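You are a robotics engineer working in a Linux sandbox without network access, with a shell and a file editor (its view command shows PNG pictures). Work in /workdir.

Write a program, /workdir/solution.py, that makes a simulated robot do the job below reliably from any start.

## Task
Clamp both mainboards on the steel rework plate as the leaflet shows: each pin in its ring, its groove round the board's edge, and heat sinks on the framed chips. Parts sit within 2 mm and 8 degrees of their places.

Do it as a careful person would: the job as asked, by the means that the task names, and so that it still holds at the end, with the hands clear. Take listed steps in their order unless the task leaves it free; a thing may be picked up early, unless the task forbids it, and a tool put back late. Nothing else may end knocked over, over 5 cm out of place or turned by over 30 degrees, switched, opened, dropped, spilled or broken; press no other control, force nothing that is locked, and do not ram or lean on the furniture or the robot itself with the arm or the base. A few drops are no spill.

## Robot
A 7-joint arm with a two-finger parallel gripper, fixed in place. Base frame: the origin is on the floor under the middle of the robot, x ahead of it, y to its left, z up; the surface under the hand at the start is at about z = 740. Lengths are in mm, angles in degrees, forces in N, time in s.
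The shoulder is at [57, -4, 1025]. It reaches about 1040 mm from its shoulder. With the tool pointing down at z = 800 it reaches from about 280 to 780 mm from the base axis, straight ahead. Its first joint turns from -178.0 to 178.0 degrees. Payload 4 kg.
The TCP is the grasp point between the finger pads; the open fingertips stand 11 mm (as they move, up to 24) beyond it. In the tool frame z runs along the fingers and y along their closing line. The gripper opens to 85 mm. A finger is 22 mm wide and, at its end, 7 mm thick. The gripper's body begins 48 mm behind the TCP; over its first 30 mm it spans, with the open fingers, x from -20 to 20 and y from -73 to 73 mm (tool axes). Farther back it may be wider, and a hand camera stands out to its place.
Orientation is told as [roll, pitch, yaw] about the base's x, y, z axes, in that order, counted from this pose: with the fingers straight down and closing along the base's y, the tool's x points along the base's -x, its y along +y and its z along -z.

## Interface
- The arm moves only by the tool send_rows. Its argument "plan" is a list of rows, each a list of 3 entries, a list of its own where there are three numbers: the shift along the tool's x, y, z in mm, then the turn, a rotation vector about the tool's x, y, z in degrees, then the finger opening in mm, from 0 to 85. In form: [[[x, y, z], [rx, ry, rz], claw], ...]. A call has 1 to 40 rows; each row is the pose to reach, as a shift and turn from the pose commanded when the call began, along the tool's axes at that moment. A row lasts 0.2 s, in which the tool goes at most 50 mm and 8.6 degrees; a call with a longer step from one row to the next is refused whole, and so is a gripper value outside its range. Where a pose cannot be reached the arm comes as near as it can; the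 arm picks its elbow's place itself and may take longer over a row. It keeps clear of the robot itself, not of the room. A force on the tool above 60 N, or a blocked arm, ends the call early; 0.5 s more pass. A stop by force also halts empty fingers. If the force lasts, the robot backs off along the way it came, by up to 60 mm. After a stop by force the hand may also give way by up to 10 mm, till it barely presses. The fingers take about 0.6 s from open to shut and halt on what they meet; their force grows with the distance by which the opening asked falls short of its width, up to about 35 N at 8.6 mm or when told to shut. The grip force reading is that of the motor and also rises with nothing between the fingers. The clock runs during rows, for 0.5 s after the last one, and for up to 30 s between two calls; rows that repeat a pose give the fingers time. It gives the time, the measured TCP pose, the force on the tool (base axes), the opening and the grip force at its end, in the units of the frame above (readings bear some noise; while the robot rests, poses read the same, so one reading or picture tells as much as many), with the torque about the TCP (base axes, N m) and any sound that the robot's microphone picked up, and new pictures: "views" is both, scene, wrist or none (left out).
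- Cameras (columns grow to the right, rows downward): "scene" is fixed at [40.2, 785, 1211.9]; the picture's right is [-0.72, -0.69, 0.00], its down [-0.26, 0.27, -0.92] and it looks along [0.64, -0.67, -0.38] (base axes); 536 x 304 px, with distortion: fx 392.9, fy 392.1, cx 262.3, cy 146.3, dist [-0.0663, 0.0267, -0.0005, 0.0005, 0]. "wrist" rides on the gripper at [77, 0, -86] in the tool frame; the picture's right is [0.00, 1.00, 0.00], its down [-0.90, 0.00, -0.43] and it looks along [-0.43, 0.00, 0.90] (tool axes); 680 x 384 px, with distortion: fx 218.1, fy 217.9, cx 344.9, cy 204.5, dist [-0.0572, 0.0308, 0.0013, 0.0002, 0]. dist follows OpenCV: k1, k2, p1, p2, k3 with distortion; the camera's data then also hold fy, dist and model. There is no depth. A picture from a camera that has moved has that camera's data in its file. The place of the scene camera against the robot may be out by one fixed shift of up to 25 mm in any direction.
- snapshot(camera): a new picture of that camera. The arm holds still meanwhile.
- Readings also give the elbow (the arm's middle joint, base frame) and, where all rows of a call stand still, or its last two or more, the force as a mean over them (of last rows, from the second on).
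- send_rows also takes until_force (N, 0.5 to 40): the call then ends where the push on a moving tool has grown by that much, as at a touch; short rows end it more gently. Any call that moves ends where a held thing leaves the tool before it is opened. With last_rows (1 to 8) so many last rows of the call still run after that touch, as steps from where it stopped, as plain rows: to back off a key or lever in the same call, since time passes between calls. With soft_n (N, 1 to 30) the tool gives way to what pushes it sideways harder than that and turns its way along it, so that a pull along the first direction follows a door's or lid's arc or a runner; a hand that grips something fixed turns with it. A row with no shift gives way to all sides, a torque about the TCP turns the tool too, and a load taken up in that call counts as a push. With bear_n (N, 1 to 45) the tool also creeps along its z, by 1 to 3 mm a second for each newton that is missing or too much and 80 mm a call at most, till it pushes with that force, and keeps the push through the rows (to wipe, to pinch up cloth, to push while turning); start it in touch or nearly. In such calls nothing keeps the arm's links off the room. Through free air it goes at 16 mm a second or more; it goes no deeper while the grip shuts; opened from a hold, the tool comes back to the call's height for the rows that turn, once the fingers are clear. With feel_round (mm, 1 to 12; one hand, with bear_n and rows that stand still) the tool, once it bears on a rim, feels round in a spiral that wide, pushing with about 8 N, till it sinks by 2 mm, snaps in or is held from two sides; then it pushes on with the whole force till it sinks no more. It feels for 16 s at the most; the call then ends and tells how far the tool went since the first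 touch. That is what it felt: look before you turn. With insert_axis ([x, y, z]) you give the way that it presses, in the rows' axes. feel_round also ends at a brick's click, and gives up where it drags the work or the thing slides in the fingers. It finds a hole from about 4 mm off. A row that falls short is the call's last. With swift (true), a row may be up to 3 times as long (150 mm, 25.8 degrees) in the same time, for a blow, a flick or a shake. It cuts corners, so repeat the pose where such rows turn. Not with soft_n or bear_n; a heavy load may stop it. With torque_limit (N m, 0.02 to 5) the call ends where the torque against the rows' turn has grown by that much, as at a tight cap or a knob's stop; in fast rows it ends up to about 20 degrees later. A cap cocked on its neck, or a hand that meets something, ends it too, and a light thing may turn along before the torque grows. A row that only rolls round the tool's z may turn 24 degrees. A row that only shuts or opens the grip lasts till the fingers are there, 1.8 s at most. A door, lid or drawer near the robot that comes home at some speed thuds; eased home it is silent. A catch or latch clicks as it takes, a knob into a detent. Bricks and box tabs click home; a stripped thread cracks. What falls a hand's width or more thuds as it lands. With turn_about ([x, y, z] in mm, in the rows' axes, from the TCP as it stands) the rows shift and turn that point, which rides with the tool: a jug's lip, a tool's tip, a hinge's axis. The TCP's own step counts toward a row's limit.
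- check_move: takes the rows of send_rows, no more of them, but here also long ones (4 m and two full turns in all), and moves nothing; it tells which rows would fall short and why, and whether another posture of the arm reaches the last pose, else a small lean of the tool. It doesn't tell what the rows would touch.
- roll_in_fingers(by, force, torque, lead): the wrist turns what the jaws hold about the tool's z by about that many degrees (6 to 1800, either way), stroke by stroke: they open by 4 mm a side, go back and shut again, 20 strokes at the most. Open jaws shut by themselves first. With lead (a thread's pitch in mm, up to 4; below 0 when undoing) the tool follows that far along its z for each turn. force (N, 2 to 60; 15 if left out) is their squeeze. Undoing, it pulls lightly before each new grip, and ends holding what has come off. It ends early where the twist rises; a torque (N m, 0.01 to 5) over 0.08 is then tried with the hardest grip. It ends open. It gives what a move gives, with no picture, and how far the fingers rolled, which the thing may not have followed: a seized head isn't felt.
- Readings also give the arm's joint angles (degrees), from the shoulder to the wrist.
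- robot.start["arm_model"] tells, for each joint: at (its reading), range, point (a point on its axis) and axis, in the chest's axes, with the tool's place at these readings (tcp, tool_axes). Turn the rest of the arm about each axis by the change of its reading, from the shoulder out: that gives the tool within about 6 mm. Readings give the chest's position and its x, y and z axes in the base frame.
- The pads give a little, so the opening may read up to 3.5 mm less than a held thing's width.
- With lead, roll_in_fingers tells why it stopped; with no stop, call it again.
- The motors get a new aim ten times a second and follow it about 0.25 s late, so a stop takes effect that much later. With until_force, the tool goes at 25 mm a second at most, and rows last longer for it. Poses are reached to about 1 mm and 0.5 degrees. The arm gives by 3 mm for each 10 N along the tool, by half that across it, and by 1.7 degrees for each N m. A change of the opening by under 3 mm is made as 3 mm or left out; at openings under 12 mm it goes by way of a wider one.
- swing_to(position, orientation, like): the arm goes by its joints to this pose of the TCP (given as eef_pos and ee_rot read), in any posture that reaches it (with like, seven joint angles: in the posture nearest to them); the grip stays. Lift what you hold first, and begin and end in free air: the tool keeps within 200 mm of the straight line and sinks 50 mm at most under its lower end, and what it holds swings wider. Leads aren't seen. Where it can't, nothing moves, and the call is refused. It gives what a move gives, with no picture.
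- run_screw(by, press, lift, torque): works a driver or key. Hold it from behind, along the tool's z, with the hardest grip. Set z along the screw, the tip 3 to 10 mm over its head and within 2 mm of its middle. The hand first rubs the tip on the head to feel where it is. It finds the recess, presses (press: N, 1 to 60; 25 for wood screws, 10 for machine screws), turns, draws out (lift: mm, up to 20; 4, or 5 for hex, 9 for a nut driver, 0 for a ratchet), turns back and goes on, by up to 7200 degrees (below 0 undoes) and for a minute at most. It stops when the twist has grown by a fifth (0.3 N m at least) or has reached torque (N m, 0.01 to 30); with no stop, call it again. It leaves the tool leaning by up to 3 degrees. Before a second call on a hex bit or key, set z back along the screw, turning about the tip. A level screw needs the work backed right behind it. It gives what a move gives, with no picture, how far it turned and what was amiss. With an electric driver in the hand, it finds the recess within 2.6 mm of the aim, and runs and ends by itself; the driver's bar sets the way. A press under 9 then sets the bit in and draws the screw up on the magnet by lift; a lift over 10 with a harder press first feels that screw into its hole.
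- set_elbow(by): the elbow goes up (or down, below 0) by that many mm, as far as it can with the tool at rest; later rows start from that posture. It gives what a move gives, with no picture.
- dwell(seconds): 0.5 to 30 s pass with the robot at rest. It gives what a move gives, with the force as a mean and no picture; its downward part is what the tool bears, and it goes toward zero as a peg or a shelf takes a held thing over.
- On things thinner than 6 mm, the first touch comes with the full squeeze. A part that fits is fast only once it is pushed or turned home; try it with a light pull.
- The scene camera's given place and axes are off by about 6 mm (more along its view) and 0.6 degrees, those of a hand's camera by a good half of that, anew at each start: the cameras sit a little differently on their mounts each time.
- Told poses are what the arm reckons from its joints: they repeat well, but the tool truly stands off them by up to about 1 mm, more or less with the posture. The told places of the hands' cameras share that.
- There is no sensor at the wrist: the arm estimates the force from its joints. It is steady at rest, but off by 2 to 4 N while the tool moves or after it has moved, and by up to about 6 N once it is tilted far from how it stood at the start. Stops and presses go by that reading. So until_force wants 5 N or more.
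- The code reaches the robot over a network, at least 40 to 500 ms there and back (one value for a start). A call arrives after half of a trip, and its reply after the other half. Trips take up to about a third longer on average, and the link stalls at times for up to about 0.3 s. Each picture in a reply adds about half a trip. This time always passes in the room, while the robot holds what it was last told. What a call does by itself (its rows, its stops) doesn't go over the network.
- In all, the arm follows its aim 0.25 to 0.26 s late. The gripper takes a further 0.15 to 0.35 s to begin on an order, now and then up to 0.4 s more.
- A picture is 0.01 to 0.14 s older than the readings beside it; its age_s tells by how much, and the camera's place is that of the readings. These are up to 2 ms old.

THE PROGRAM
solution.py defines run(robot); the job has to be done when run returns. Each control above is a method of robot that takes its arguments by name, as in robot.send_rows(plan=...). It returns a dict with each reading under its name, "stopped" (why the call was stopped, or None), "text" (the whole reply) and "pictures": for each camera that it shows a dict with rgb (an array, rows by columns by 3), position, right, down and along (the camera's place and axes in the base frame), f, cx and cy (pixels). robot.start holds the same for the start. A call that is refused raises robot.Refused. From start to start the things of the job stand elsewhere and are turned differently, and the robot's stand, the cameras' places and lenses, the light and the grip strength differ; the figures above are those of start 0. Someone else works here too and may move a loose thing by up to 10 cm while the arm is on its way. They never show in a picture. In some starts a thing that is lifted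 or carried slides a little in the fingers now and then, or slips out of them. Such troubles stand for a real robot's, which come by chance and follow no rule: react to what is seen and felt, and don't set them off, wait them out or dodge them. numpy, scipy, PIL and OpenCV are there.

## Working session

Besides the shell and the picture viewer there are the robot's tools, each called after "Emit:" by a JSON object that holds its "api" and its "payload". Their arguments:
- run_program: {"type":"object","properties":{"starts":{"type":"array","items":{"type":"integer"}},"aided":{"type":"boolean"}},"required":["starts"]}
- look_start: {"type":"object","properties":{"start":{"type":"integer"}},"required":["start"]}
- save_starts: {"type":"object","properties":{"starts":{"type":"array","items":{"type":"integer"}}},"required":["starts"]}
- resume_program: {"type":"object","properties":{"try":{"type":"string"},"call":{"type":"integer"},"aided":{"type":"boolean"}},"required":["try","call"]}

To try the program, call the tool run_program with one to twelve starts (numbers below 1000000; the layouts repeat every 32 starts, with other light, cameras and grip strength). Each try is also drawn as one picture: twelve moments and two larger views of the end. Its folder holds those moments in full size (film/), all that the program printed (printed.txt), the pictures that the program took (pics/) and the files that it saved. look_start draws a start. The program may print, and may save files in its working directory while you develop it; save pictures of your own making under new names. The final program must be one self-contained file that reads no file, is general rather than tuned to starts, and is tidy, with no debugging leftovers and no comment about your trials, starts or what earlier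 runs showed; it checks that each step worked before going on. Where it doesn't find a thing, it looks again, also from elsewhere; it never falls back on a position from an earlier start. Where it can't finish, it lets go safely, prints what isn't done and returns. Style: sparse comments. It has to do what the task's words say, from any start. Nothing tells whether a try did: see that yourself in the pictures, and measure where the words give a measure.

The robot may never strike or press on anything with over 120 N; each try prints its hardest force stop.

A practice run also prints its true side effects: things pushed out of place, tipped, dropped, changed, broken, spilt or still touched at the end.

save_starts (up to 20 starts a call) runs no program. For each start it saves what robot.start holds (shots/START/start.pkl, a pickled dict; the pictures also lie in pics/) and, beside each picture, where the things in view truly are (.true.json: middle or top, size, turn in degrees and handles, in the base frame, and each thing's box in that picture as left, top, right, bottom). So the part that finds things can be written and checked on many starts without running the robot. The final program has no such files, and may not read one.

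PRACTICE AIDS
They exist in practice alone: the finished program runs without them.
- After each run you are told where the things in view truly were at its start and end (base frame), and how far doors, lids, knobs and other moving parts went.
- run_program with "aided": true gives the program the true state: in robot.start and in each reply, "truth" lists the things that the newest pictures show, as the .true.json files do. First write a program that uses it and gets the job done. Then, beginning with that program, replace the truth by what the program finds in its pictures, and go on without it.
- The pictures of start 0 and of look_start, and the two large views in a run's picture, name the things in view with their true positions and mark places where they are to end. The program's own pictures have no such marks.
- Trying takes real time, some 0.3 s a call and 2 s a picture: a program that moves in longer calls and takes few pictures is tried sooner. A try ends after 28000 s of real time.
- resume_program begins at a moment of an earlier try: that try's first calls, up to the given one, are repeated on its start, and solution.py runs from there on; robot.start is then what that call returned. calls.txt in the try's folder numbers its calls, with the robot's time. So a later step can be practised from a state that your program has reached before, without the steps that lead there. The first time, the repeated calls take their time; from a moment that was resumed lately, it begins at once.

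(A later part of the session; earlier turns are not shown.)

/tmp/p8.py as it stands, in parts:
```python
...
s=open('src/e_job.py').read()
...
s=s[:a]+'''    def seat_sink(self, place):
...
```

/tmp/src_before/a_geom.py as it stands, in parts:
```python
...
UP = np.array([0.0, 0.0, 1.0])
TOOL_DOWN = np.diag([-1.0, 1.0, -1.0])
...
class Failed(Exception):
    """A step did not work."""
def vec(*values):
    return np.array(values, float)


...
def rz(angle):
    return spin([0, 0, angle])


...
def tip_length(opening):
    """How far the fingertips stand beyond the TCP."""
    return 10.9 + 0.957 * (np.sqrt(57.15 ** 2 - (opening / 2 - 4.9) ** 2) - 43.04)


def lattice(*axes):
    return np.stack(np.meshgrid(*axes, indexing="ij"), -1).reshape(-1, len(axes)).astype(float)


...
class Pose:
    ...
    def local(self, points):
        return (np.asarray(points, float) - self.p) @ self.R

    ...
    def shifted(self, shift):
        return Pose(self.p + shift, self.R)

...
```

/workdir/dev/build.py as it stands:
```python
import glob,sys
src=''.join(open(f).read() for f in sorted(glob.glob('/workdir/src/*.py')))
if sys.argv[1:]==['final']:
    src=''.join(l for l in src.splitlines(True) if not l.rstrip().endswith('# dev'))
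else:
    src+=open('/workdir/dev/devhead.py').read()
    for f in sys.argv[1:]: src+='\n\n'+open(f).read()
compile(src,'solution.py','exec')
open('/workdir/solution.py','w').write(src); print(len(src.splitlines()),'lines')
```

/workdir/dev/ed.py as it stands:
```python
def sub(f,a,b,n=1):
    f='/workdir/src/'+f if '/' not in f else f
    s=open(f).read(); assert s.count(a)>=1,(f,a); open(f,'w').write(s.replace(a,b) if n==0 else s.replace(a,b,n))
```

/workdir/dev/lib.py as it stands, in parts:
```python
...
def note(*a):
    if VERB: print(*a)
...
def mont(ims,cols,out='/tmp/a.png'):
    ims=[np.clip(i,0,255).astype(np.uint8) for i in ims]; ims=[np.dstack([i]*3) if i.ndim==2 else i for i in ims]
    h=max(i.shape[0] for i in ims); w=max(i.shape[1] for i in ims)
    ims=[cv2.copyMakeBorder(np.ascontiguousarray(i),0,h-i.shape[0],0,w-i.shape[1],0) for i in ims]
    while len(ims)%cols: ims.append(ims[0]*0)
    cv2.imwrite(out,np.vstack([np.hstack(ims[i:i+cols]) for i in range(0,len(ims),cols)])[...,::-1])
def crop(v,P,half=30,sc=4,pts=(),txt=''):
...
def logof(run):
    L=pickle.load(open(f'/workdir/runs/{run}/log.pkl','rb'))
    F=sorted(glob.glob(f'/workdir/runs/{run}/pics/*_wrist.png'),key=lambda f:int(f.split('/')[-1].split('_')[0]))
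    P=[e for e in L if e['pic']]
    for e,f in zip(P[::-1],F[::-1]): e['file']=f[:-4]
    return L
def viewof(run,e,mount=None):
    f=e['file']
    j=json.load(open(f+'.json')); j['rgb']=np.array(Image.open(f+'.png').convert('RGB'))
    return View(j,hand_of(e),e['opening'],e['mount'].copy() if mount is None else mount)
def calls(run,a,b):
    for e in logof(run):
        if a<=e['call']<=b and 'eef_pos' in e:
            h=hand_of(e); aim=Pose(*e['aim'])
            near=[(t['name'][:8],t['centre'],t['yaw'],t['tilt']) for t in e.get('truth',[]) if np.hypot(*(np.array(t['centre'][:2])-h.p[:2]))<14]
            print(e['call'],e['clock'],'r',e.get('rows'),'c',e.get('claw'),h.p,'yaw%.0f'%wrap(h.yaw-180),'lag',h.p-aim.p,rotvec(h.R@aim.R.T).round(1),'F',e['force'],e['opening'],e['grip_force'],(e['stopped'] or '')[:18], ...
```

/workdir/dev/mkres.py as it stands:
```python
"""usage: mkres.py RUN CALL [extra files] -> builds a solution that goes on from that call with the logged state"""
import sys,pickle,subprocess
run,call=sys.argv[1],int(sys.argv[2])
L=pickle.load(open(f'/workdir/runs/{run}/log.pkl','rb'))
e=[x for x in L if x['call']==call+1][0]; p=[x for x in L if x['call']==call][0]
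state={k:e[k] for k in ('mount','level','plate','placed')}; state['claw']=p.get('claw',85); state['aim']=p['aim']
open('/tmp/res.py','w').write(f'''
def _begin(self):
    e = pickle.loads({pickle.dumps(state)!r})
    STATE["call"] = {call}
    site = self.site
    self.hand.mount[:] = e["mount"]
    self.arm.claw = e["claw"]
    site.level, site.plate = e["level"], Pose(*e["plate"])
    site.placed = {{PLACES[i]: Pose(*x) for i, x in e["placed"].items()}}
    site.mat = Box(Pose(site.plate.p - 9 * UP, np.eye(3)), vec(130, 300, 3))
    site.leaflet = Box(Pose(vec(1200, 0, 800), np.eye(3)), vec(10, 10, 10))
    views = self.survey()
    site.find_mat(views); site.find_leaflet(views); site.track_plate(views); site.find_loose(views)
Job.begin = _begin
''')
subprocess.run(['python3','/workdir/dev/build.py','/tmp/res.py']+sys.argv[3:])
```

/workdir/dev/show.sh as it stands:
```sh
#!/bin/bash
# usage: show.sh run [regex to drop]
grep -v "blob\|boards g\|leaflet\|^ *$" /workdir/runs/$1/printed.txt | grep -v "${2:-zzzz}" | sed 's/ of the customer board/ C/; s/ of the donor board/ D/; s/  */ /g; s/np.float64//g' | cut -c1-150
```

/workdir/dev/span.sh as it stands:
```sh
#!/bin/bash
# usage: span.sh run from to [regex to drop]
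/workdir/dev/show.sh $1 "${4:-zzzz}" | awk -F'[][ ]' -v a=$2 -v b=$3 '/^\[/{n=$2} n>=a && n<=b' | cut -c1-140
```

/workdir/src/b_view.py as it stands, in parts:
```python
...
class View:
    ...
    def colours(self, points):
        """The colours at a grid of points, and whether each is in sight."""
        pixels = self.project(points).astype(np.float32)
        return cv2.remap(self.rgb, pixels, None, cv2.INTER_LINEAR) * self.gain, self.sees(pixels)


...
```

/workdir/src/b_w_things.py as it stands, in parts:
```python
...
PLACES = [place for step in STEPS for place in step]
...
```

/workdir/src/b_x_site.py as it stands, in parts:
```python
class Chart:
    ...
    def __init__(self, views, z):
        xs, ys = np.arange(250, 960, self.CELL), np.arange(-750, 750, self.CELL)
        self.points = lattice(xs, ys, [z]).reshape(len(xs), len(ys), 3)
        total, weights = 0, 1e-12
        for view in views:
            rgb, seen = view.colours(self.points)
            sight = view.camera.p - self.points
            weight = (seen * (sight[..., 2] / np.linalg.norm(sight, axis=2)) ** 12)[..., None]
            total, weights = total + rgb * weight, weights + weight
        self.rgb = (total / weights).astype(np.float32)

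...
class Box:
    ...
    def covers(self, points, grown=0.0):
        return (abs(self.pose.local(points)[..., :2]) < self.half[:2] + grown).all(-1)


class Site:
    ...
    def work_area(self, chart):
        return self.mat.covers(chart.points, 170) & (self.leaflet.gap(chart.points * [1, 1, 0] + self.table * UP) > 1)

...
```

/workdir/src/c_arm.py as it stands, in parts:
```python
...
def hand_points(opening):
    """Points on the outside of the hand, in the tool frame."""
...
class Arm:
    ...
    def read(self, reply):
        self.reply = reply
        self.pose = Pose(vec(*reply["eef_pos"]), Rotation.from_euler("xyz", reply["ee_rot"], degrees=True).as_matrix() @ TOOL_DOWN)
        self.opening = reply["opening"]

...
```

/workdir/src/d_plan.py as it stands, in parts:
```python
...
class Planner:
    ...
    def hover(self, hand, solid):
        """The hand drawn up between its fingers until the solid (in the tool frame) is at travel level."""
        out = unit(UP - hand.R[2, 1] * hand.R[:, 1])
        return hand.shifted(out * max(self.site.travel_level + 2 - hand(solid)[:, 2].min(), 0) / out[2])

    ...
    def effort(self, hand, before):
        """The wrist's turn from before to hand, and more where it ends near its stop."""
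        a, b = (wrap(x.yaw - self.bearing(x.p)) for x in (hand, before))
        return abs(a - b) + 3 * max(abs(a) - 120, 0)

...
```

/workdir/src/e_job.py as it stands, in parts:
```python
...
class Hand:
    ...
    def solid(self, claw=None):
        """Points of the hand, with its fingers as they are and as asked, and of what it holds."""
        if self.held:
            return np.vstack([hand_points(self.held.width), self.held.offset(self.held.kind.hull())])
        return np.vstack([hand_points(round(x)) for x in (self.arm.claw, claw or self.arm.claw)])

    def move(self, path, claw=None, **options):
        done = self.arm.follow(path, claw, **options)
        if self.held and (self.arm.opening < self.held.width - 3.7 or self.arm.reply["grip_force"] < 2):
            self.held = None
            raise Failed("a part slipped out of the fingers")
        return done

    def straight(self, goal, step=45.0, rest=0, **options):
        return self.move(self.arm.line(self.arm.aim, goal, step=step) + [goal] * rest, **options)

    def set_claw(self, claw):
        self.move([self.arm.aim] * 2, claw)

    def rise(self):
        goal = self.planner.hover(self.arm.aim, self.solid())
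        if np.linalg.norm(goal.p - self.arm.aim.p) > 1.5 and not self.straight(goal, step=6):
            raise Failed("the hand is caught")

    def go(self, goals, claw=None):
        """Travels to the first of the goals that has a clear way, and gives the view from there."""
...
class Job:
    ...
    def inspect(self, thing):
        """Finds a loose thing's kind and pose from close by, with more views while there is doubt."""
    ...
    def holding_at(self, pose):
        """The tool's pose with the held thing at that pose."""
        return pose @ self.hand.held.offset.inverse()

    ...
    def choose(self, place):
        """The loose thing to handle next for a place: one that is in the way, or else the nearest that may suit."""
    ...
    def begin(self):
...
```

View /tmp/a.png

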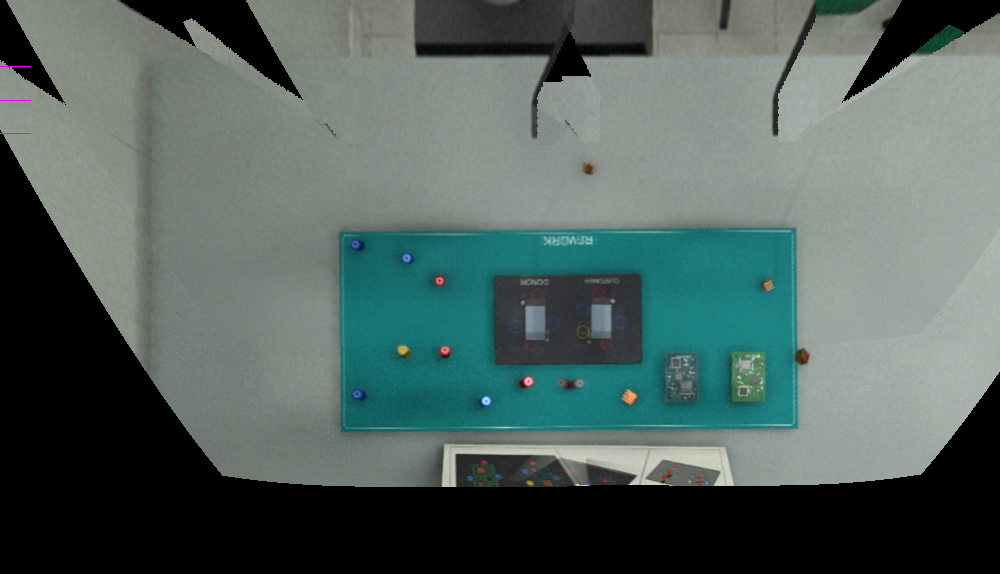

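```bash
cd /workdir && python3 - <<'E'
exec(open('dev/ed.py').read())
sub('b_x_site.py','np.arange(250, 960, self.CELL)','np.arange(215, 960, self.CELL)')
sub('b_x_site.py','self.mat.covers(chart.points, 170)','self.mat.covers(chart.points, 220)')
E
cat > dev/x_drop.py <<'E'
DROPS = {0: [lambda s: s.mat.pose([-40, 160, 0])], 1: [lambda s: s.plate([35, -20, 0])]}
LAST = 2
_seat = Job.seat
def seat(self, place, plan):
    todo = DROPS.get(PLACES.index(place))
    if todo:
        hand = self.hand
        p = todo.pop(0)(self.site)
        pose = self.arm.pose @ hand.held.offset
        hand.go([self.planner.hover(self.holding_at(Pose(vec(*p[:2], self.site.level), rz(20) @ pose.R)), hand.solid())])
        width, hand.held = hand.held.width, None
        hand.set_claw(width + 6)
        raise Failed("test drop")
    _seat(self, place, plan)
Job.seat = seat
Job.open_places = lambda self: [p for p in PLACES[:LAST] if p not in self.site.placed]
E
dev/span.sh 025_start28 0 22 "audit\|plate moved" ; python3 dev/mkres.py 025_start28 15 dev/x_drop.py; sed -n 10,22p runs/025_start28/calls.txt
```

```text
[5 18] plate [(array([583.01, 102.26, 752. ]), (93.8), (0.13)), (array([580.01, 102.26, 752. ]), (-89.2), (0.42))]
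[10 36] calibrate 5 [-3.15 -0.64 0.3 -0.38 0.26 -0.01] [578.17 102.75 752. ] -89.59986272709376 [-0.08 0.13] rms [0.12 0.12 0.23 0.08 0.03 0
[14 48] feel -0.02 -0.02 [-1.2, -0.4, 3.8]
[14 48] level 751.9671898220097
[15 50] calibrate 5 [-3.15 -0.67 0.33 -0.39 0.26 -0.01] [578.17 102.75 751.97] -89.60338149780549 [-0.08 0.13] rms [0.12 0.12 0.23 0.08 0.02
[15 50] == customer board grey 46.0 [664.95 274.08 754.97] False
[18 58] board grey [(0.56), (0.43), (0.29), (0.27)] [666.84 273.61 755.74] yaw -89.6 tilt 0.2 share 0.86
[18 58] == customer board grey 46.0 [666.84 273.61 755.67] True
[18 58] plan [ 0. 0. 16.99] yaw 0 12 8
[21 71] gripped 46.0 17.4 [-0.04 -0.09 -0.54]
1695 lines
10 35.5 s send_rows
11 40.9 s send_rows
12 42.8 s send_rows
13 46.5 s send_rows
14 47.8 s send_rows
15 50.0 s send_rows
16 53.5 s send_rows
17 55.3 s send_rows
18 57.9 s send_rows
19 66.0 s send_rows
20 68.7 s send_rows
21 70.8 s send_rows
22 72.7 s send_rows
```

Emit:
{"api": "resume_program", "payload": {"try": "025_start28", "call": 15, "aided": true}}

```text
start 28: the program ran to its end; ended at 316 s after 92 calls; force stops 0; side effects: none; picture: runs/026_start28/film.png
truly, at the start (base frame, mm): customer mainboard middle [667.0, 273.0, 756.0], turned -90.0 degrees; donor mainboard middle [666.0, 368.0, 756.0], turned -90.0 degrees; steel rework plate middle [579.0, 102.0, 753.0], turned -90.0 degrees; red clamp pin middle [630.0, -82.0, 754.0], turned -126.0 degrees; red clamp pin middle [677.0, 105.0, 754.0], turned 178.0 degrees; blue clamp pin middle [468.0, -208.0, 754.0], turned 132.0 degrees; blue clamp pin middle [692.0, -205.0, 754.0], turned -69.0 degrees; yellow clamp pin middle [630.0, -141.0, 754.0], turned 17.0 degrees; red clamp pin middle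 [519.0, -89.0, 754.0], turned -44.0 degrees; red clamp pin middle [674.0, 34.0, 754.0], turned -26.0 degrees; blue clamp pin middle [702.0, -25.0, 754.0], turned 160.0 degrees; blue clamp pin middle [488.0, -135.0, 754.0], turned -107.0 degrees; large heat sink middle [696.0, 198.0, 751.0], turned -33.0 degrees; small heat sink middle [354.0, 132.0, 745.0], turned 169.0 degrees; large heat sink middle [636.0, 447.0, 750.0], turned -118.0 degrees; small heat sink middle [526.0, 397.0, 751.0], turned 22.0 degrees
truly, at the end (base frame, mm): customer mainboard middle [556.0, 345.0, 748.0], turned -63.0 degrees; donor mainboard middle [666.0, 368.0, 756.0], turned -90.0 degrees; steel rework plate middle [579.0, 102.0, 753.0], turned -90.0 degrees; red clamp pin middle [630.0, -82.0, 754.0], turned -126.0 degrees; red clamp pin middle [677.0, 105.0, 754.0], turned 178.0 degrees; blue clamp pin middle [468.0, -208.0, 754.0], turned 132.0 degrees; blue clamp pin middle [692.0, -205.0, 754.0], turned -69.0 degrees; yellow clamp pin middle [630.0, -141.0, 754.0], turned 17.0 degrees; red clamp pin middle [519.0, -89.0, 754.0], turned -44.0 degrees; red clamp pin middle [674.0, 34.0, 754.0], turned -26.0 degrees; blue clamp pin middle [702.0, -25.0, 754.0], turned 160.0 degrees; blue clamp pin middle [488.0, -135.0, 754.0], turned -107.0 degrees; large heat sink middle [696.0, 198.0, 751.0], turned -33.0 degrees; small heat sink middle [354.0, 132.0, 745.0], turned 169.0 degrees; large heat sink middle [637.0, 448.0, 750.0], turned -117.0 degrees; small heat sink middle [526.0, 397.0, 751.0], turned 22.0 degrees
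```

```bash
cd /workdir && dev/show.sh 026_start28 "audit\|plate moved\|True" | head -36; python3 - <<'E'
exec(open('dev/lib.py').read())
calls('026_start28',34,42)
L=logof('026_start28')
for e in L:
    if e['pic'] and e['call']>34:
        print([t for t in e['truth'] if 'customer' in t['name']]); break
E
```

```text
[19 60] == customer board grey 46.0 [665.94 274.63 754.97] False
[22 69] board grey [(0.78), (0.53), (0.3), (0.27)] [666.81 273.61 755.86] yaw -89.7 tilt 0.3 share 0.88
[22 69] plan [ 0. 0. 16.99] yaw 0 12 8
[25 81] gripped 46.0 17.0 [-0.21 -0.19 -0.14]
[27 84] STOP stopped in row 5: the held thing left the tool; the commanded pose is now the measured one
Looking again: a part slipped out of the fingers.
[31 95] == customer board grey 46.0 [548.53 268.07 754.97] False
[34 103] board grey [(0.09), (0.08), (0.08), (0.08)] [546.11 266.96 763.92] yaw 165.2 tilt 0.7 share 0.03
Looking again: no grey board is where one was seen.
[38 117] == customer board grey 46.0 [553.82 342.42 754.97] False
[41 126] board grey [(0.31), (0.27), (0.5), (0.32)] [555.43 344.14 747.99] yaw -62.5 tilt 0.4 share 0.78
[41 126] plan [ 0. 0. 19.69] yaw 28 12 8
[44 138] gripped 40.8 0.0 [ 0.81 -0.32 -2.14]
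Looking again: the fingers did not close on the part as planned.
[50 151] == customer board grey 46.0 [554.96 344.36 754.97] False
[53 160] board grey [(0.29), (0.28), (0.67), (0.31)] [555.5 344.43 747.94] yaw -62.5 tilt 0.1 share 0.84
[53 160] plan [ 0. 0. 19.69] yaw 27 12 8
[56 172] gripped 41.1 0.0 [ 0.7 -0.27 -2.14]
Looking again: the fingers did not close on the part as planned.
[62 186] == customer board grey 46.0 [554.34 344.3 754.97] False
[65 194] board grey [(0.28), (0.26), (0.71), (0.29)] [555.43 344.61 747.83] yaw -62.5 tilt 0.1 share 0.90
[65 194] plan [ 0. 0. 19.69] yaw 27 12 8
[68 207] gripped 41.1 0.1 [ 0.91 -0.08 -2.24]
Looking again: the fingers did not close on the part as planned.
[74 220] == customer board grey 46.0 [554.86 344.1 754.97] False
[77 229] board grey [(0.3), (0.25), (0.64), (0.31)] [555.38 344.95 747.73] yaw -62.5 tilt 0.3 share 0.82
[77 229] plan [ 0. 0. 19.69] yaw 27 12 8
[80 241] gripped 41.1 0.4 [ 0.4 0.15 -2.14]
Looking again: the fingers did not close on the part as planned.
[86 255] == customer board grey 46.0 [553.94 344.65 754.97] False
[89 263] board grey [(0.28), (0.26), (0.64), (0.3)] [555.23 344.98 747.61] yaw -62.6 tilt 0.1 share 0.82
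[89 263] plan [ 0. 0. 19.69] yaw 27 12 8
[92 276] gripped 41.1 0.0 [ 0.44 -0.25 -2.14]
Looking again: the fingers did not close on the part as planned.
[98 289] == customer board grey 46.0 [553.51 343.35 754.97] False
[101 297] board grey [(0.31), (0.29), (0.54), (0.32)] [555.2 344.98 747.91] yaw -62.6 tilt 0.2 share 0.80
34 102.6 r 8 c 85.0 [492.4 156.9 794.2] yaw-166 lag [-0.83 -0.07 -0.24] [ 0.1 -0.   0.1] F [0.9, -0.6, -0.2] 85.3 0.0  []
35 109.6 r 7 c 85.0 [444.1 252.1 960.2] yaw-180 lag [0.35 0.02 0.23] [-0.1 -0.1  0.3] F [0.9, -1.8, -0.6] 85.3 0.0  []
36 112.0 r 7 c 85.0 [653.2 253.4 959. ] yaw180 lag [-0.54 -0.61 -0.97] [ 0.2  0.2 -0.1] F [-0.3, -1.7, -0.4] 85.3 0.1  []
37 114.9 r 10 c 85.0 [ 656.8 -106.4  959.9] yaw180 lag [-0.25 -0.43 -0.07] [ 0.1  0.1 -0.1] F [1.0, 0.3, -0.7] 85.3 0.0  []
38 117.3 r 7 c 85.0 [ 446.8 -107.8  960.6] yaw180 lag [-0.26  0.1   0.63] [ 0.   0.  -0.1] F [1.4, -1.5, -1.2] 85.3 0.0  []
39 121.2 r 12 c 85.0 [509.4 293.9 794.1] yaw-130 lag [-0.57  0.12 -0.34] [-0.  -0.1  0. ] F [0.8, -0.1, -1.0] 85.3 0.1  []
40 123.0 r 4 c 85.0 [589.6 262.2 790.8] yaw-130 lag [-0.46 -0.52 -0.07] [-0.   0.   0.3] F [-0.1, -0.4, -0.3] 85.3 0.0  []
41 125.5 r 8 c 85.0 [510.5 226.1 794.8] yaw-161 lag [ 0.11 -0.06  0.36] [-0.1  0.  -0.1] F [0.9, 0.5, -0.8] 85.3 0.0  []
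42 133.1 r 6 c 58.0 [555.6 344.2 801.4] yaw-152 lag [ 0.17  0.06 -0.16] [-0.   0.1  0.1] F [0.1, -0.7, -2.0] 58.5 0.1  [('customer', [556.0, 344.0, 748.0], -62.0, 0)]
[{'name': 'customer mainboard', 'centre': [556.0, 344.0, 748.0], 'size': [46.0, 70.0, 3.0], 'yaw': -62.0, 'tilt': 0, 'foot_top_z': [746.0, 749.0]}]
```

```bash
cd /workdir && python3 - <<'E'
exec(open('dev/lib.py').read())
calls('026_start28',42,46)
calls('026_start28',54,58)
L={e['call']:e for e in logof('026_start28')}
v=viewof('026_start28',L[40]); w=viewof('026_start28',L[42]); u=viewof('026_start28',L[39])
mont([crop(x,[556,344,747],70,4) for x in (u,v,w)],3)
E
```

```text
42 133.1 r 6 c 58.0 [555.6 344.2 801.4] yaw-152 lag [ 0.17  0.06 -0.16] [-0.   0.1  0.1] F [0.1, -0.7, -2.0] 58.5 0.1  [('customer', [556.0, 344.0, 748.0], -62.0, 0)]
43 136.0 r 10 c 58.0 [555.1 344.1 766.9] yaw-152 lag [-0.33 -0.04 -0.46] [-0.   0.1  0.1] F [0.1, -1.0, 0.9] 58.5 0.1  
44 138.1 r 2 c 41.0 [556.  344.8 769.5] yaw-152 lag [0.57 0.66 2.14] [ 0.2 -0.2  0.1] F [0.0, -0.8, 2.8] 40.8 0.0  
45 139.6 r 2 c 58.0 [555.2 344.4 766.3] yaw-152 lag [-0.37  0.1  -1.59] [-0.1  0.3  0.1] F [0.2, -0.4, 0.7] 57.7 0.1  
46 141.6 r 6 c 58.0 [555.1 344.3 799.3] yaw-152 lag [-0.39 -0.01  0.  ] [0.  0.1 0. ] F [-0.3, -2.5, -0.3] 57.7 0.0  
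54 166.7 r 6 c 58.0 [555.4 344.1 801.3] yaw-153 lag [-0.1  -0.33 -0.26] [ 0.  -0.  -0.1] F [0.5, -1.7, -0.4] 58.5 0.2  [('customer', [556.0, 344.0, 748.0], -62.0, 0)]
55 169.6 r 10 c 58.0 [555.5 344.1 767.3] yaw-152 lag [-0.   -0.33 -0.06] [0. 0. 0.] F [0.7, -1.9, 0.8] 58.5 0.1  
56 172.1 r 2 c 41.0 [556.  345.  769.5] yaw-152 lag [0.5  0.57 2.14] [ 0.2 -0.2  0. ] F [0.9, -1.6, 3.3] 41.1 0.0  
57 173.7 r 2 c 58.0 [555.7 344.6 767.7] yaw-152 lag [ 0.07  0.02 -0.19] [-0.1  0.3  0. ] F [-0.6, -2.2, -0.9] 58.0 0.1  
58 175.6 r 6 c 58.0 [555.6 344.7 799.1] yaw-152 lag [-0.06  0.14 -0.2 ] [0.  0.1 0. ] F [0.8, -2.1, -3.0] 58.0 0.0  
```

View /tmp/a.png

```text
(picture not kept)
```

```bash
cd /workdir && cat > dev/x_frame.py <<'E'
def work(self):
    self.begin()
    site, hand, arm = self.site, self.hand, self.arm
    thing = self.choose(PLACES[0])[0]
    self.inspect(thing)
    for dz in (0.3, -0.5):
        R = min((rz(s) @ TOOL_DOWN for s in (90, 270)), key=lambda R: self.planner.effort(thing.pose @ Pose(vec(0, 0, 20), R), arm.aim))
        goal = thing.pose @ Pose(vec(-6, 15, -0.57 + dz + tip_length(18.3)), R)
        hand.go([self.planner.hover(goal, hand_points(18))], 24)
        hand.straight(goal, step=4, rest=1, until_force=7)
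        note("down", goal.local(arm.pose.p), arm.reply["force"])
        hand.set_claw(13)
        note("shut", goal.local(arm.pose.p), arm.opening, arm.reply["grip_force"], arm.reply["force"])
        hand.straight(goal.shifted(25 * UP), step=5, look=True)
        note("up", arm.opening, arm.reply["grip_force"], [(t["centre"], t["tilt"]) for t in arm.reply["truth"] if "custom" in t["name"]])
        hand.straight(goal.shifted(vec(40, -60, 40)), look=True)
        note("moved", arm.opening, arm.reply["grip_force"], [(t["centre"], t["tilt"]) for t in arm.reply["truth"] if "custom" in t["name"]])
        hand.straight(goal.shifted(20 * UP))
        hand.straight(goal.shifted(0.5 * UP), step=4, look=True)
        note("back", arm.opening, arm.reply["grip_force"], [(t["centre"], t["tilt"]) for t in arm.reply["truth"] if "custom" in t["name"]])
        hand.set_claw(26)
        hand.rise()
Job.work = work
E
python3 dev/mkres.py 026_start28 34 dev/x_frame.py
```

```text
1702 lines
```

Emit:
{"api": "resume_program", "payload": {"try": "026_start28", "call": 34, "aided": true}}

```text
start 28: the program ran to its end; ended at 165 s after 26 calls; force stops 0; side effects: none; picture: runs/027_start28/film.png
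truly, at the start (base frame, mm): customer mainboard middle [667.0, 273.0, 756.0], turned -90.0 degrees; donor mainboard middle [666.0, 368.0, 756.0], turned -90.0 degrees; steel rework plate middle [579.0, 102.0, 753.0], turned -90.0 degrees; red clamp pin middle [630.0, -82.0, 754.0], turned -126.0 degrees; red clamp pin middle [677.0, 105.0, 754.0], turned 178.0 degrees; blue clamp pin middle [468.0, -208.0, 754.0], turned 132.0 degrees; blue clamp pin middle [692.0, -205.0, 754.0], turned -69.0 degrees; yellow clamp pin middle [630.0, -141.0, 754.0], turned 17.0 degrees; red clamp pin middle [519.0, -89.0, 754.0], turned -44.0 degrees; red clamp pin middle [674.0, 34.0, 754.0], turned -26.0 degrees; blue clamp pin middle [702.0, -25.0, 754.0], turned 160.0 degrees; blue clamp pin middle [488.0, -135.0, 754.0], turned -107.0 degrees; large heat sink middle [696.0, 198.0, 751.0], turned -33.0 degrees; small heat sink middle [354.0, 132.0, 745.0], turned 169.0 degrees; large heat sink middle [636.0, 447.0, 750.0], turned -118.0 degrees; small heat sink middle [526.0, 397.0, 751.0], turned 22.0 degrees
truly, at the end (base frame, mm): customer mainboard middle [554.0, 346.0, 748.0], turned -68.0 degrees; donor mainboard middle [666.0, 368.0, 756.0], turned -90.0 degrees; steel rework plate middle [579.0, 102.0, 753.0], turned -90.0 degrees; red clamp pin middle [630.0, -82.0, 754.0], turned -126.0 degrees; red clamp pin middle [677.0, 105.0, 754.0], turned 178.0 degrees; blue clamp pin middle [468.0, -208.0, 754.0], turned 132.0 degrees; blue clamp pin middle [692.0, -205.0, 754.0], turned -69.0 degrees; yellow clamp pin middle [630.0, -141.0, 754.0], turned 17.0 degrees; red clamp pin middle [519.0, -89.0, 754.0], turned -44.0 degrees; red clamp pin middle [674.0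, 34.0, 754.0], turned -26.0 degrees; blue clamp pin middle [702.0, -25.0, 754.0], turned 160.0 degrees; blue clamp pin middle [488.0, -135.0, 754.0], turned -107.0 degrees; large heat sink middle [696.0, 198.0, 751.0], turned -33.0 degrees; small heat sink middle [354.0, 132.0, 745.0], turned 169.0 degrees; large heat sink middle [636.0, 448.0, 750.0], turned -117.0 degrees; small heat sink middle [526.0, 397.0, 751.0], turned 22.0 degrees
```

```bash
cd /workdir && dev/show.sh 027_start28 "audit\|plate moved\|True" | head -30
```

```text
[41 122] board grey [(0.28), (0.26), (0.59), (0.33)] [554.06 346.8 747.28] yaw -68.0 tilt 0.3 share 0.82
[43 132] down [-0.11 0.47 0.35] [1.0, -1.8, 1.7]
[44 134] shut [ 0.86 0.21 -1.95] 13.5 0.0 [0.9, -1.1, 3.4]
[45 136] up 13.5 0.0 [([555.0, 346.0, 748.0], 0)]
[46 137] moved 13.5 0.1 [([555.0, 346.0, 748.0], 0)]
[48 141] back 13.5 0.7 [([555.0, 346.0, 748.0], 0)]
[52 150] down [ 0.45 -0.92 -0.45] [0.7, -2.4, 3.2]
[53 152] STOP stopped in row 2: the held thing left the tool; the commanded pose is now the measured one
[53 152] shut [-0.26 -0.77 -2.85] 12.7 0.0 [1.1, -1.9, 1.3]
[54 154] up 12.7 0.1 [([554.0, 346.0, 748.0], 0)]
[55 155] moved 12.7 0.2 [([554.0, 346.0, 748.0], 0)]
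[57 159] back 12.7 0.5 [([554.0, 346.0, 748.0], 0)]
Both boards are clamped and all heat sinks are in place.
[60 165] END
```

```bash
cd /workdir && cat > dev/x_frame.py <<'E'
def work(self):
    self.begin()
    site, hand, arm = self.site, self.hand, self.arm
    thing = self.choose(PLACES[0])[0]
    def tr():
        return [(t["centre"], t["yaw"], t["tilt"]) for t in arm.reply["truth"] if "custom" in t["name"]]
    for claw, dz, bear in ((18, -0.3, 0), (17, -0.3, 0), (16, -0.3, 12), (13, -0.3, 25), (8, 0, 5)):
        self.inspect(thing)
        R = min((rz(s) @ TOOL_DOWN for s in (90, 270)), key=lambda R: self.planner.effort(thing.pose @ Pose(vec(0, 0, 20), R), arm.aim))
        goal = thing.pose @ Pose(vec(-6, 15, -0.57 + dz + tip_length(18.3)), R)
        if claw == 8:
            goal = thing.pose @ Pose(vec(0, 0, 1.7 + tip_length(8)), R)
        hand.go([self.planner.hover(goal, hand_points(18))], 24 if claw > 8 else 8)
        hand.straight(goal, step=4, rest=1, until_force=7)
        note("down", goal.local(arm.pose.p), arm.reply["force"])
        if bear:
            hand.move([arm.aim] * 8, bear_n=bear)
            note("bear", goal.local(arm.pose.p), arm.reply["force"])
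            hand.move([arm.aim] * 4, claw, bear_n=bear)
        else:
            hand.set_claw(claw)
        note("shut", claw, goal.local(arm.pose.p), arm.opening, arm.reply["grip_force"], arm.reply["force"])
        a = arm.aim
        hand.straight(a.shifted(vec(-15, 0, 0)), step=3, look=True)
        note("dragged", goal.local(arm.pose.p), arm.opening, arm.reply["grip_force"], arm.reply["force"], tr())
        hand.straight(arm.aim.shifted(10 * UP), step=3, look=True)
        note("up", arm.opening, arm.reply["grip_force"], tr())
        hand.straight(arm.aim.shifted(-8 * UP), step=3)
        hand.set_claw(26)
        hand.rise()
        thing.pose = thing.pose.shifted(vec(-8, 0, 0))
Job.work = work
E
python3 dev/mkres.py 026_start28 34 dev/x_frame.py
```

```text
1711 lines
```

Emit:
{"api": "resume_program", "payload": {"try": "026_start28", "call": 34, "aided": true}}

```text
start 28: the program ran to its end; ended at 263 s after 63 calls; force stops 1, the hardest at 60 N; side effects: none; picture: runs/028_start28/film.png
truly, at the start (base frame, mm): customer mainboard middle [667.0, 273.0, 756.0], turned -90.0 degrees; donor mainboard middle [666.0, 368.0, 756.0], turned -90.0 degrees; steel rework plate middle [579.0, 102.0, 753.0], turned -90.0 degrees; red clamp pin middle [630.0, -82.0, 754.0], turned -126.0 degrees; red clamp pin middle [677.0, 105.0, 754.0], turned 178.0 degrees; blue clamp pin middle [468.0, -208.0, 754.0], turned 132.0 degrees; blue clamp pin middle [692.0, -205.0, 754.0], turned -69.0 degrees; yellow clamp pin middle [630.0, -141.0, 754.0], turned 17.0 degrees; red clamp pin middle [519.0, -89.0, 754.0], turned -44.0 degrees; red clamp pin middle [674.0, 34.0, 754.0], turned -26.0 degrees; blue clamp pin middle [702.0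, -25.0, 754.0], turned 160.0 degrees; blue clamp pin middle [488.0, -135.0, 754.0], turned -107.0 degrees; large heat sink middle [696.0, 198.0, 751.0], turned -33.0 degrees; small heat sink middle [354.0, 132.0, 745.0], turned 169.0 degrees; large heat sink middle [636.0, 447.0, 750.0], turned -118.0 degrees; small heat sink middle [526.0, 397.0, 751.0], turned 22.0 degrees
truly, at the end (base frame, mm): customer mainboard middle [534.0, 345.0, 748.0], turned -69.0 degrees; donor mainboard middle [666.0, 368.0, 756.0], turned -90.0 degrees; steel rework plate middle [579.0, 102.0, 753.0], turned -90.0 degrees; red clamp pin middle [630.0, -82.0, 754.0], turned -126.0 degrees; red clamp pin middle [677.0, 105.0, 754.0], turned 178.0 degrees; blue clamp pin middle [468.0, -207.0, 754.0], turned 132.0 degrees; blue clamp pin middle [692.0, -205.0, 754.0], turned -69.0 degrees; yellow clamp pin middle [630.0, -141.0, 754.0], turned 17.0 degrees; red clamp pin middle [519.0, -89.0, 754.0], turned -44.0 degrees; red clamp pin middle [674.0, 34.0, 754.0], turned -26.0 degrees; blue clamp pin middle [702.0, -24.0, 754.0], turned 160.0 degrees; blue clamp pin middle [488.0, -135.0, 754.0], turned -107.0 degrees; large heat sink middle [696.0, 198.0, 751.0], turned -33.0 degrees; small heat sink middle [354.0, 132.0, 745.0], turned 169.0 degrees; large heat sink middle [637.0, 448.0, 750.0], turned -115.0 degrees; small heat sink middle [526.0, 397.0, 751.0], turned 22.0 degrees
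```

```bash
cd /workdir && dev/show.sh 028_start28 "audit\|plate moved\|True" | head -50
```

```text
[41 122] board grey [(0.31), (0.25), (0.54), (0.31)] [554.17 346.72 747.7 ] yaw -67.9 tilt 0.1 share 0.81
[43 133] down [-0. 0.23 -0.15] [1.3, -1.0, 1.7]
[44 135] shut 18 [ 0.16 0.08 -0.45] 18.7 0.0 [1.7, -0.4, 2.0]
[45 137] dragged [-13.87 -5.5 -0.35] 18.7 0.5 [4.0, -1.4, 2.4] [([540.0, 346.0, 748.0], -68.0, 0)]
[46 139] up 18.7 0.0 [([538.0, 346.0, 748.0], -68.0, 0)]
[52 149] board grey [(0.27), (0.27), (0.59), (0.32)] [537.58 346.64 747.76] yaw -68.3 tilt 0.3 share 0.72
[54 161] down [ 0.27 -0.16 -0.05] [0.1, -3.4, 3.0]
[55 163] shut 17 [ 0.93 -0.76 -2.35] 17.2 0.0 [-1.0, -1.7, 5.3]
[56 165] dragged [-11.91 -5. -2.65] 17.7 0.9 [3.8, -2.8, 4.3] [([537.0, 345.0, 748.0], -68.0, 0)]
[57 166] up 17.2 0.0 [([537.0, 345.0, 748.0], -68.0, 0)]
[63 178] board grey [(0.31), (0.26), (0.68), (0.29)] [536.54 345.82 747.12] yaw -68.8 tilt 0.8 share 0.68
[65 189] down [-0.33 0.13 -0.95] [0.0, -1.4, 2.8]
[66 191] bear [-0.28 0.57 -0.25] [-2.9, -4.1, 12.6]
[67 193] shut 16 [ 0.86 0.37 -1.35] 17.2 17.3 [-1.9, -2.9, 11.3]
[68 195] STOP stopped in row 5: the held thing left the tool; the commanded pose is now the measured one
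[68 195] dragged [-5.65 -3.01 -2.55] 16.9 0.2 [3.4, -1.7, 0.2] [([537.0, 345.0, 748.0], -69.0, 0)]
[69 197] up 16.4 0.1 [([537.0, 345.0, 748.0], -69.0, 0)]
[75 208] board grey [(0.31), (0.3), (0.63), (0.33)] [536.68 345.53 747.53] yaw -69.1 tilt 0.3 share 0.79
[77 218] down [-0.38 -0.25 -1.05] [0.1, -2.7, 2.9]
[78 221] bear [ 1.7 -0.1 0.35] [-4.6, -6.6, 22.4]
[79 223] shut 13 [1.98 0.01 0.05] 18.5 20.4 [-5.3, -6.9, 24.2]
[80 225] STOP stopped in row 5: the force on the tool passed its limit at 60 N (the readings are from after the stop); the commanded pose is now the m
[80 225] dragged [-0.24 -1.17 -2.95] 9.9 0.1 [-1.6, -2.9, 0.8] [([535.0, 345.0, 748.0], -69.0, 0)]
[81 227] up 13.3 0.1 [([535.0, 345.0, 748.0], -69.0, 0)]
[87 238] board grey [(0.28), (0.3), (0.74), (0.33)] [534.33 345.95 747.1 ] yaw -68.5 tilt 0.4 share 0.61
[89 249] down [ 0.19 -0.3 0.06] [0.7, -1.6, 2.0]
[90 251] bear [ 0.01 -0.38 0.16] [-0.5, -2.5, 4.6]
[91 253] shut 8 [ 0.1 -0.34 0.16] 8.1 0.0 [-0.3, -2.4, 4.8]
[92 254] dragged [-11.45 -5.12 0.26] 8.1 0.4 [4.6, -1.7, 5.2] [([534.0, 345.0, 748.0], -69.0, 0)]
[93 256] up 8.1 0.0 [([534.0, 345.0, 748.0], -69.0, 0)]
Both boards are clamped and all heat sinks are in place.
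[97 263] END
```

```bash
cd /workdir && cat > /tmp/t.py <<'E'
exec(open('dev/lib.py').read())
run='025_start28'
L={e['call']:e for e in logof(run)}
e=L[17]; plate=Pose(*e['plate']); m=e['mount']
ims=[]
xs,ys=np.arange(-115,115,0.25),np.arange(70,-70,-0.25)
for z in (7,):
    tot=0;W=1e-9
    for c in (6,7,8,9,10):
        v=viewof(run,L[c],m)
        g=lattice(ys,xs,[z])[:,[1,0,2]].reshape(len(ys),len(xs),3)
        rgb,seen=v.colours(plate(g)); tot=tot+rgb*seen[...,None]; W=W+seen[...,None]
    im=np.ascontiguousarray(1.5*tot/W).astype(np.float32)
    for bx in (-55.4,55.4):
        for dx in (-17,17):
            for dy in (-29,29): cv2.circle(im,(int((bx+dx+115)*4),int((70-dy)*4)),1,(255,0,255),-1)
    ims.append(im)
mont(ims,1)
E
python3 /tmp/t.py
```

```text
(no output)
```

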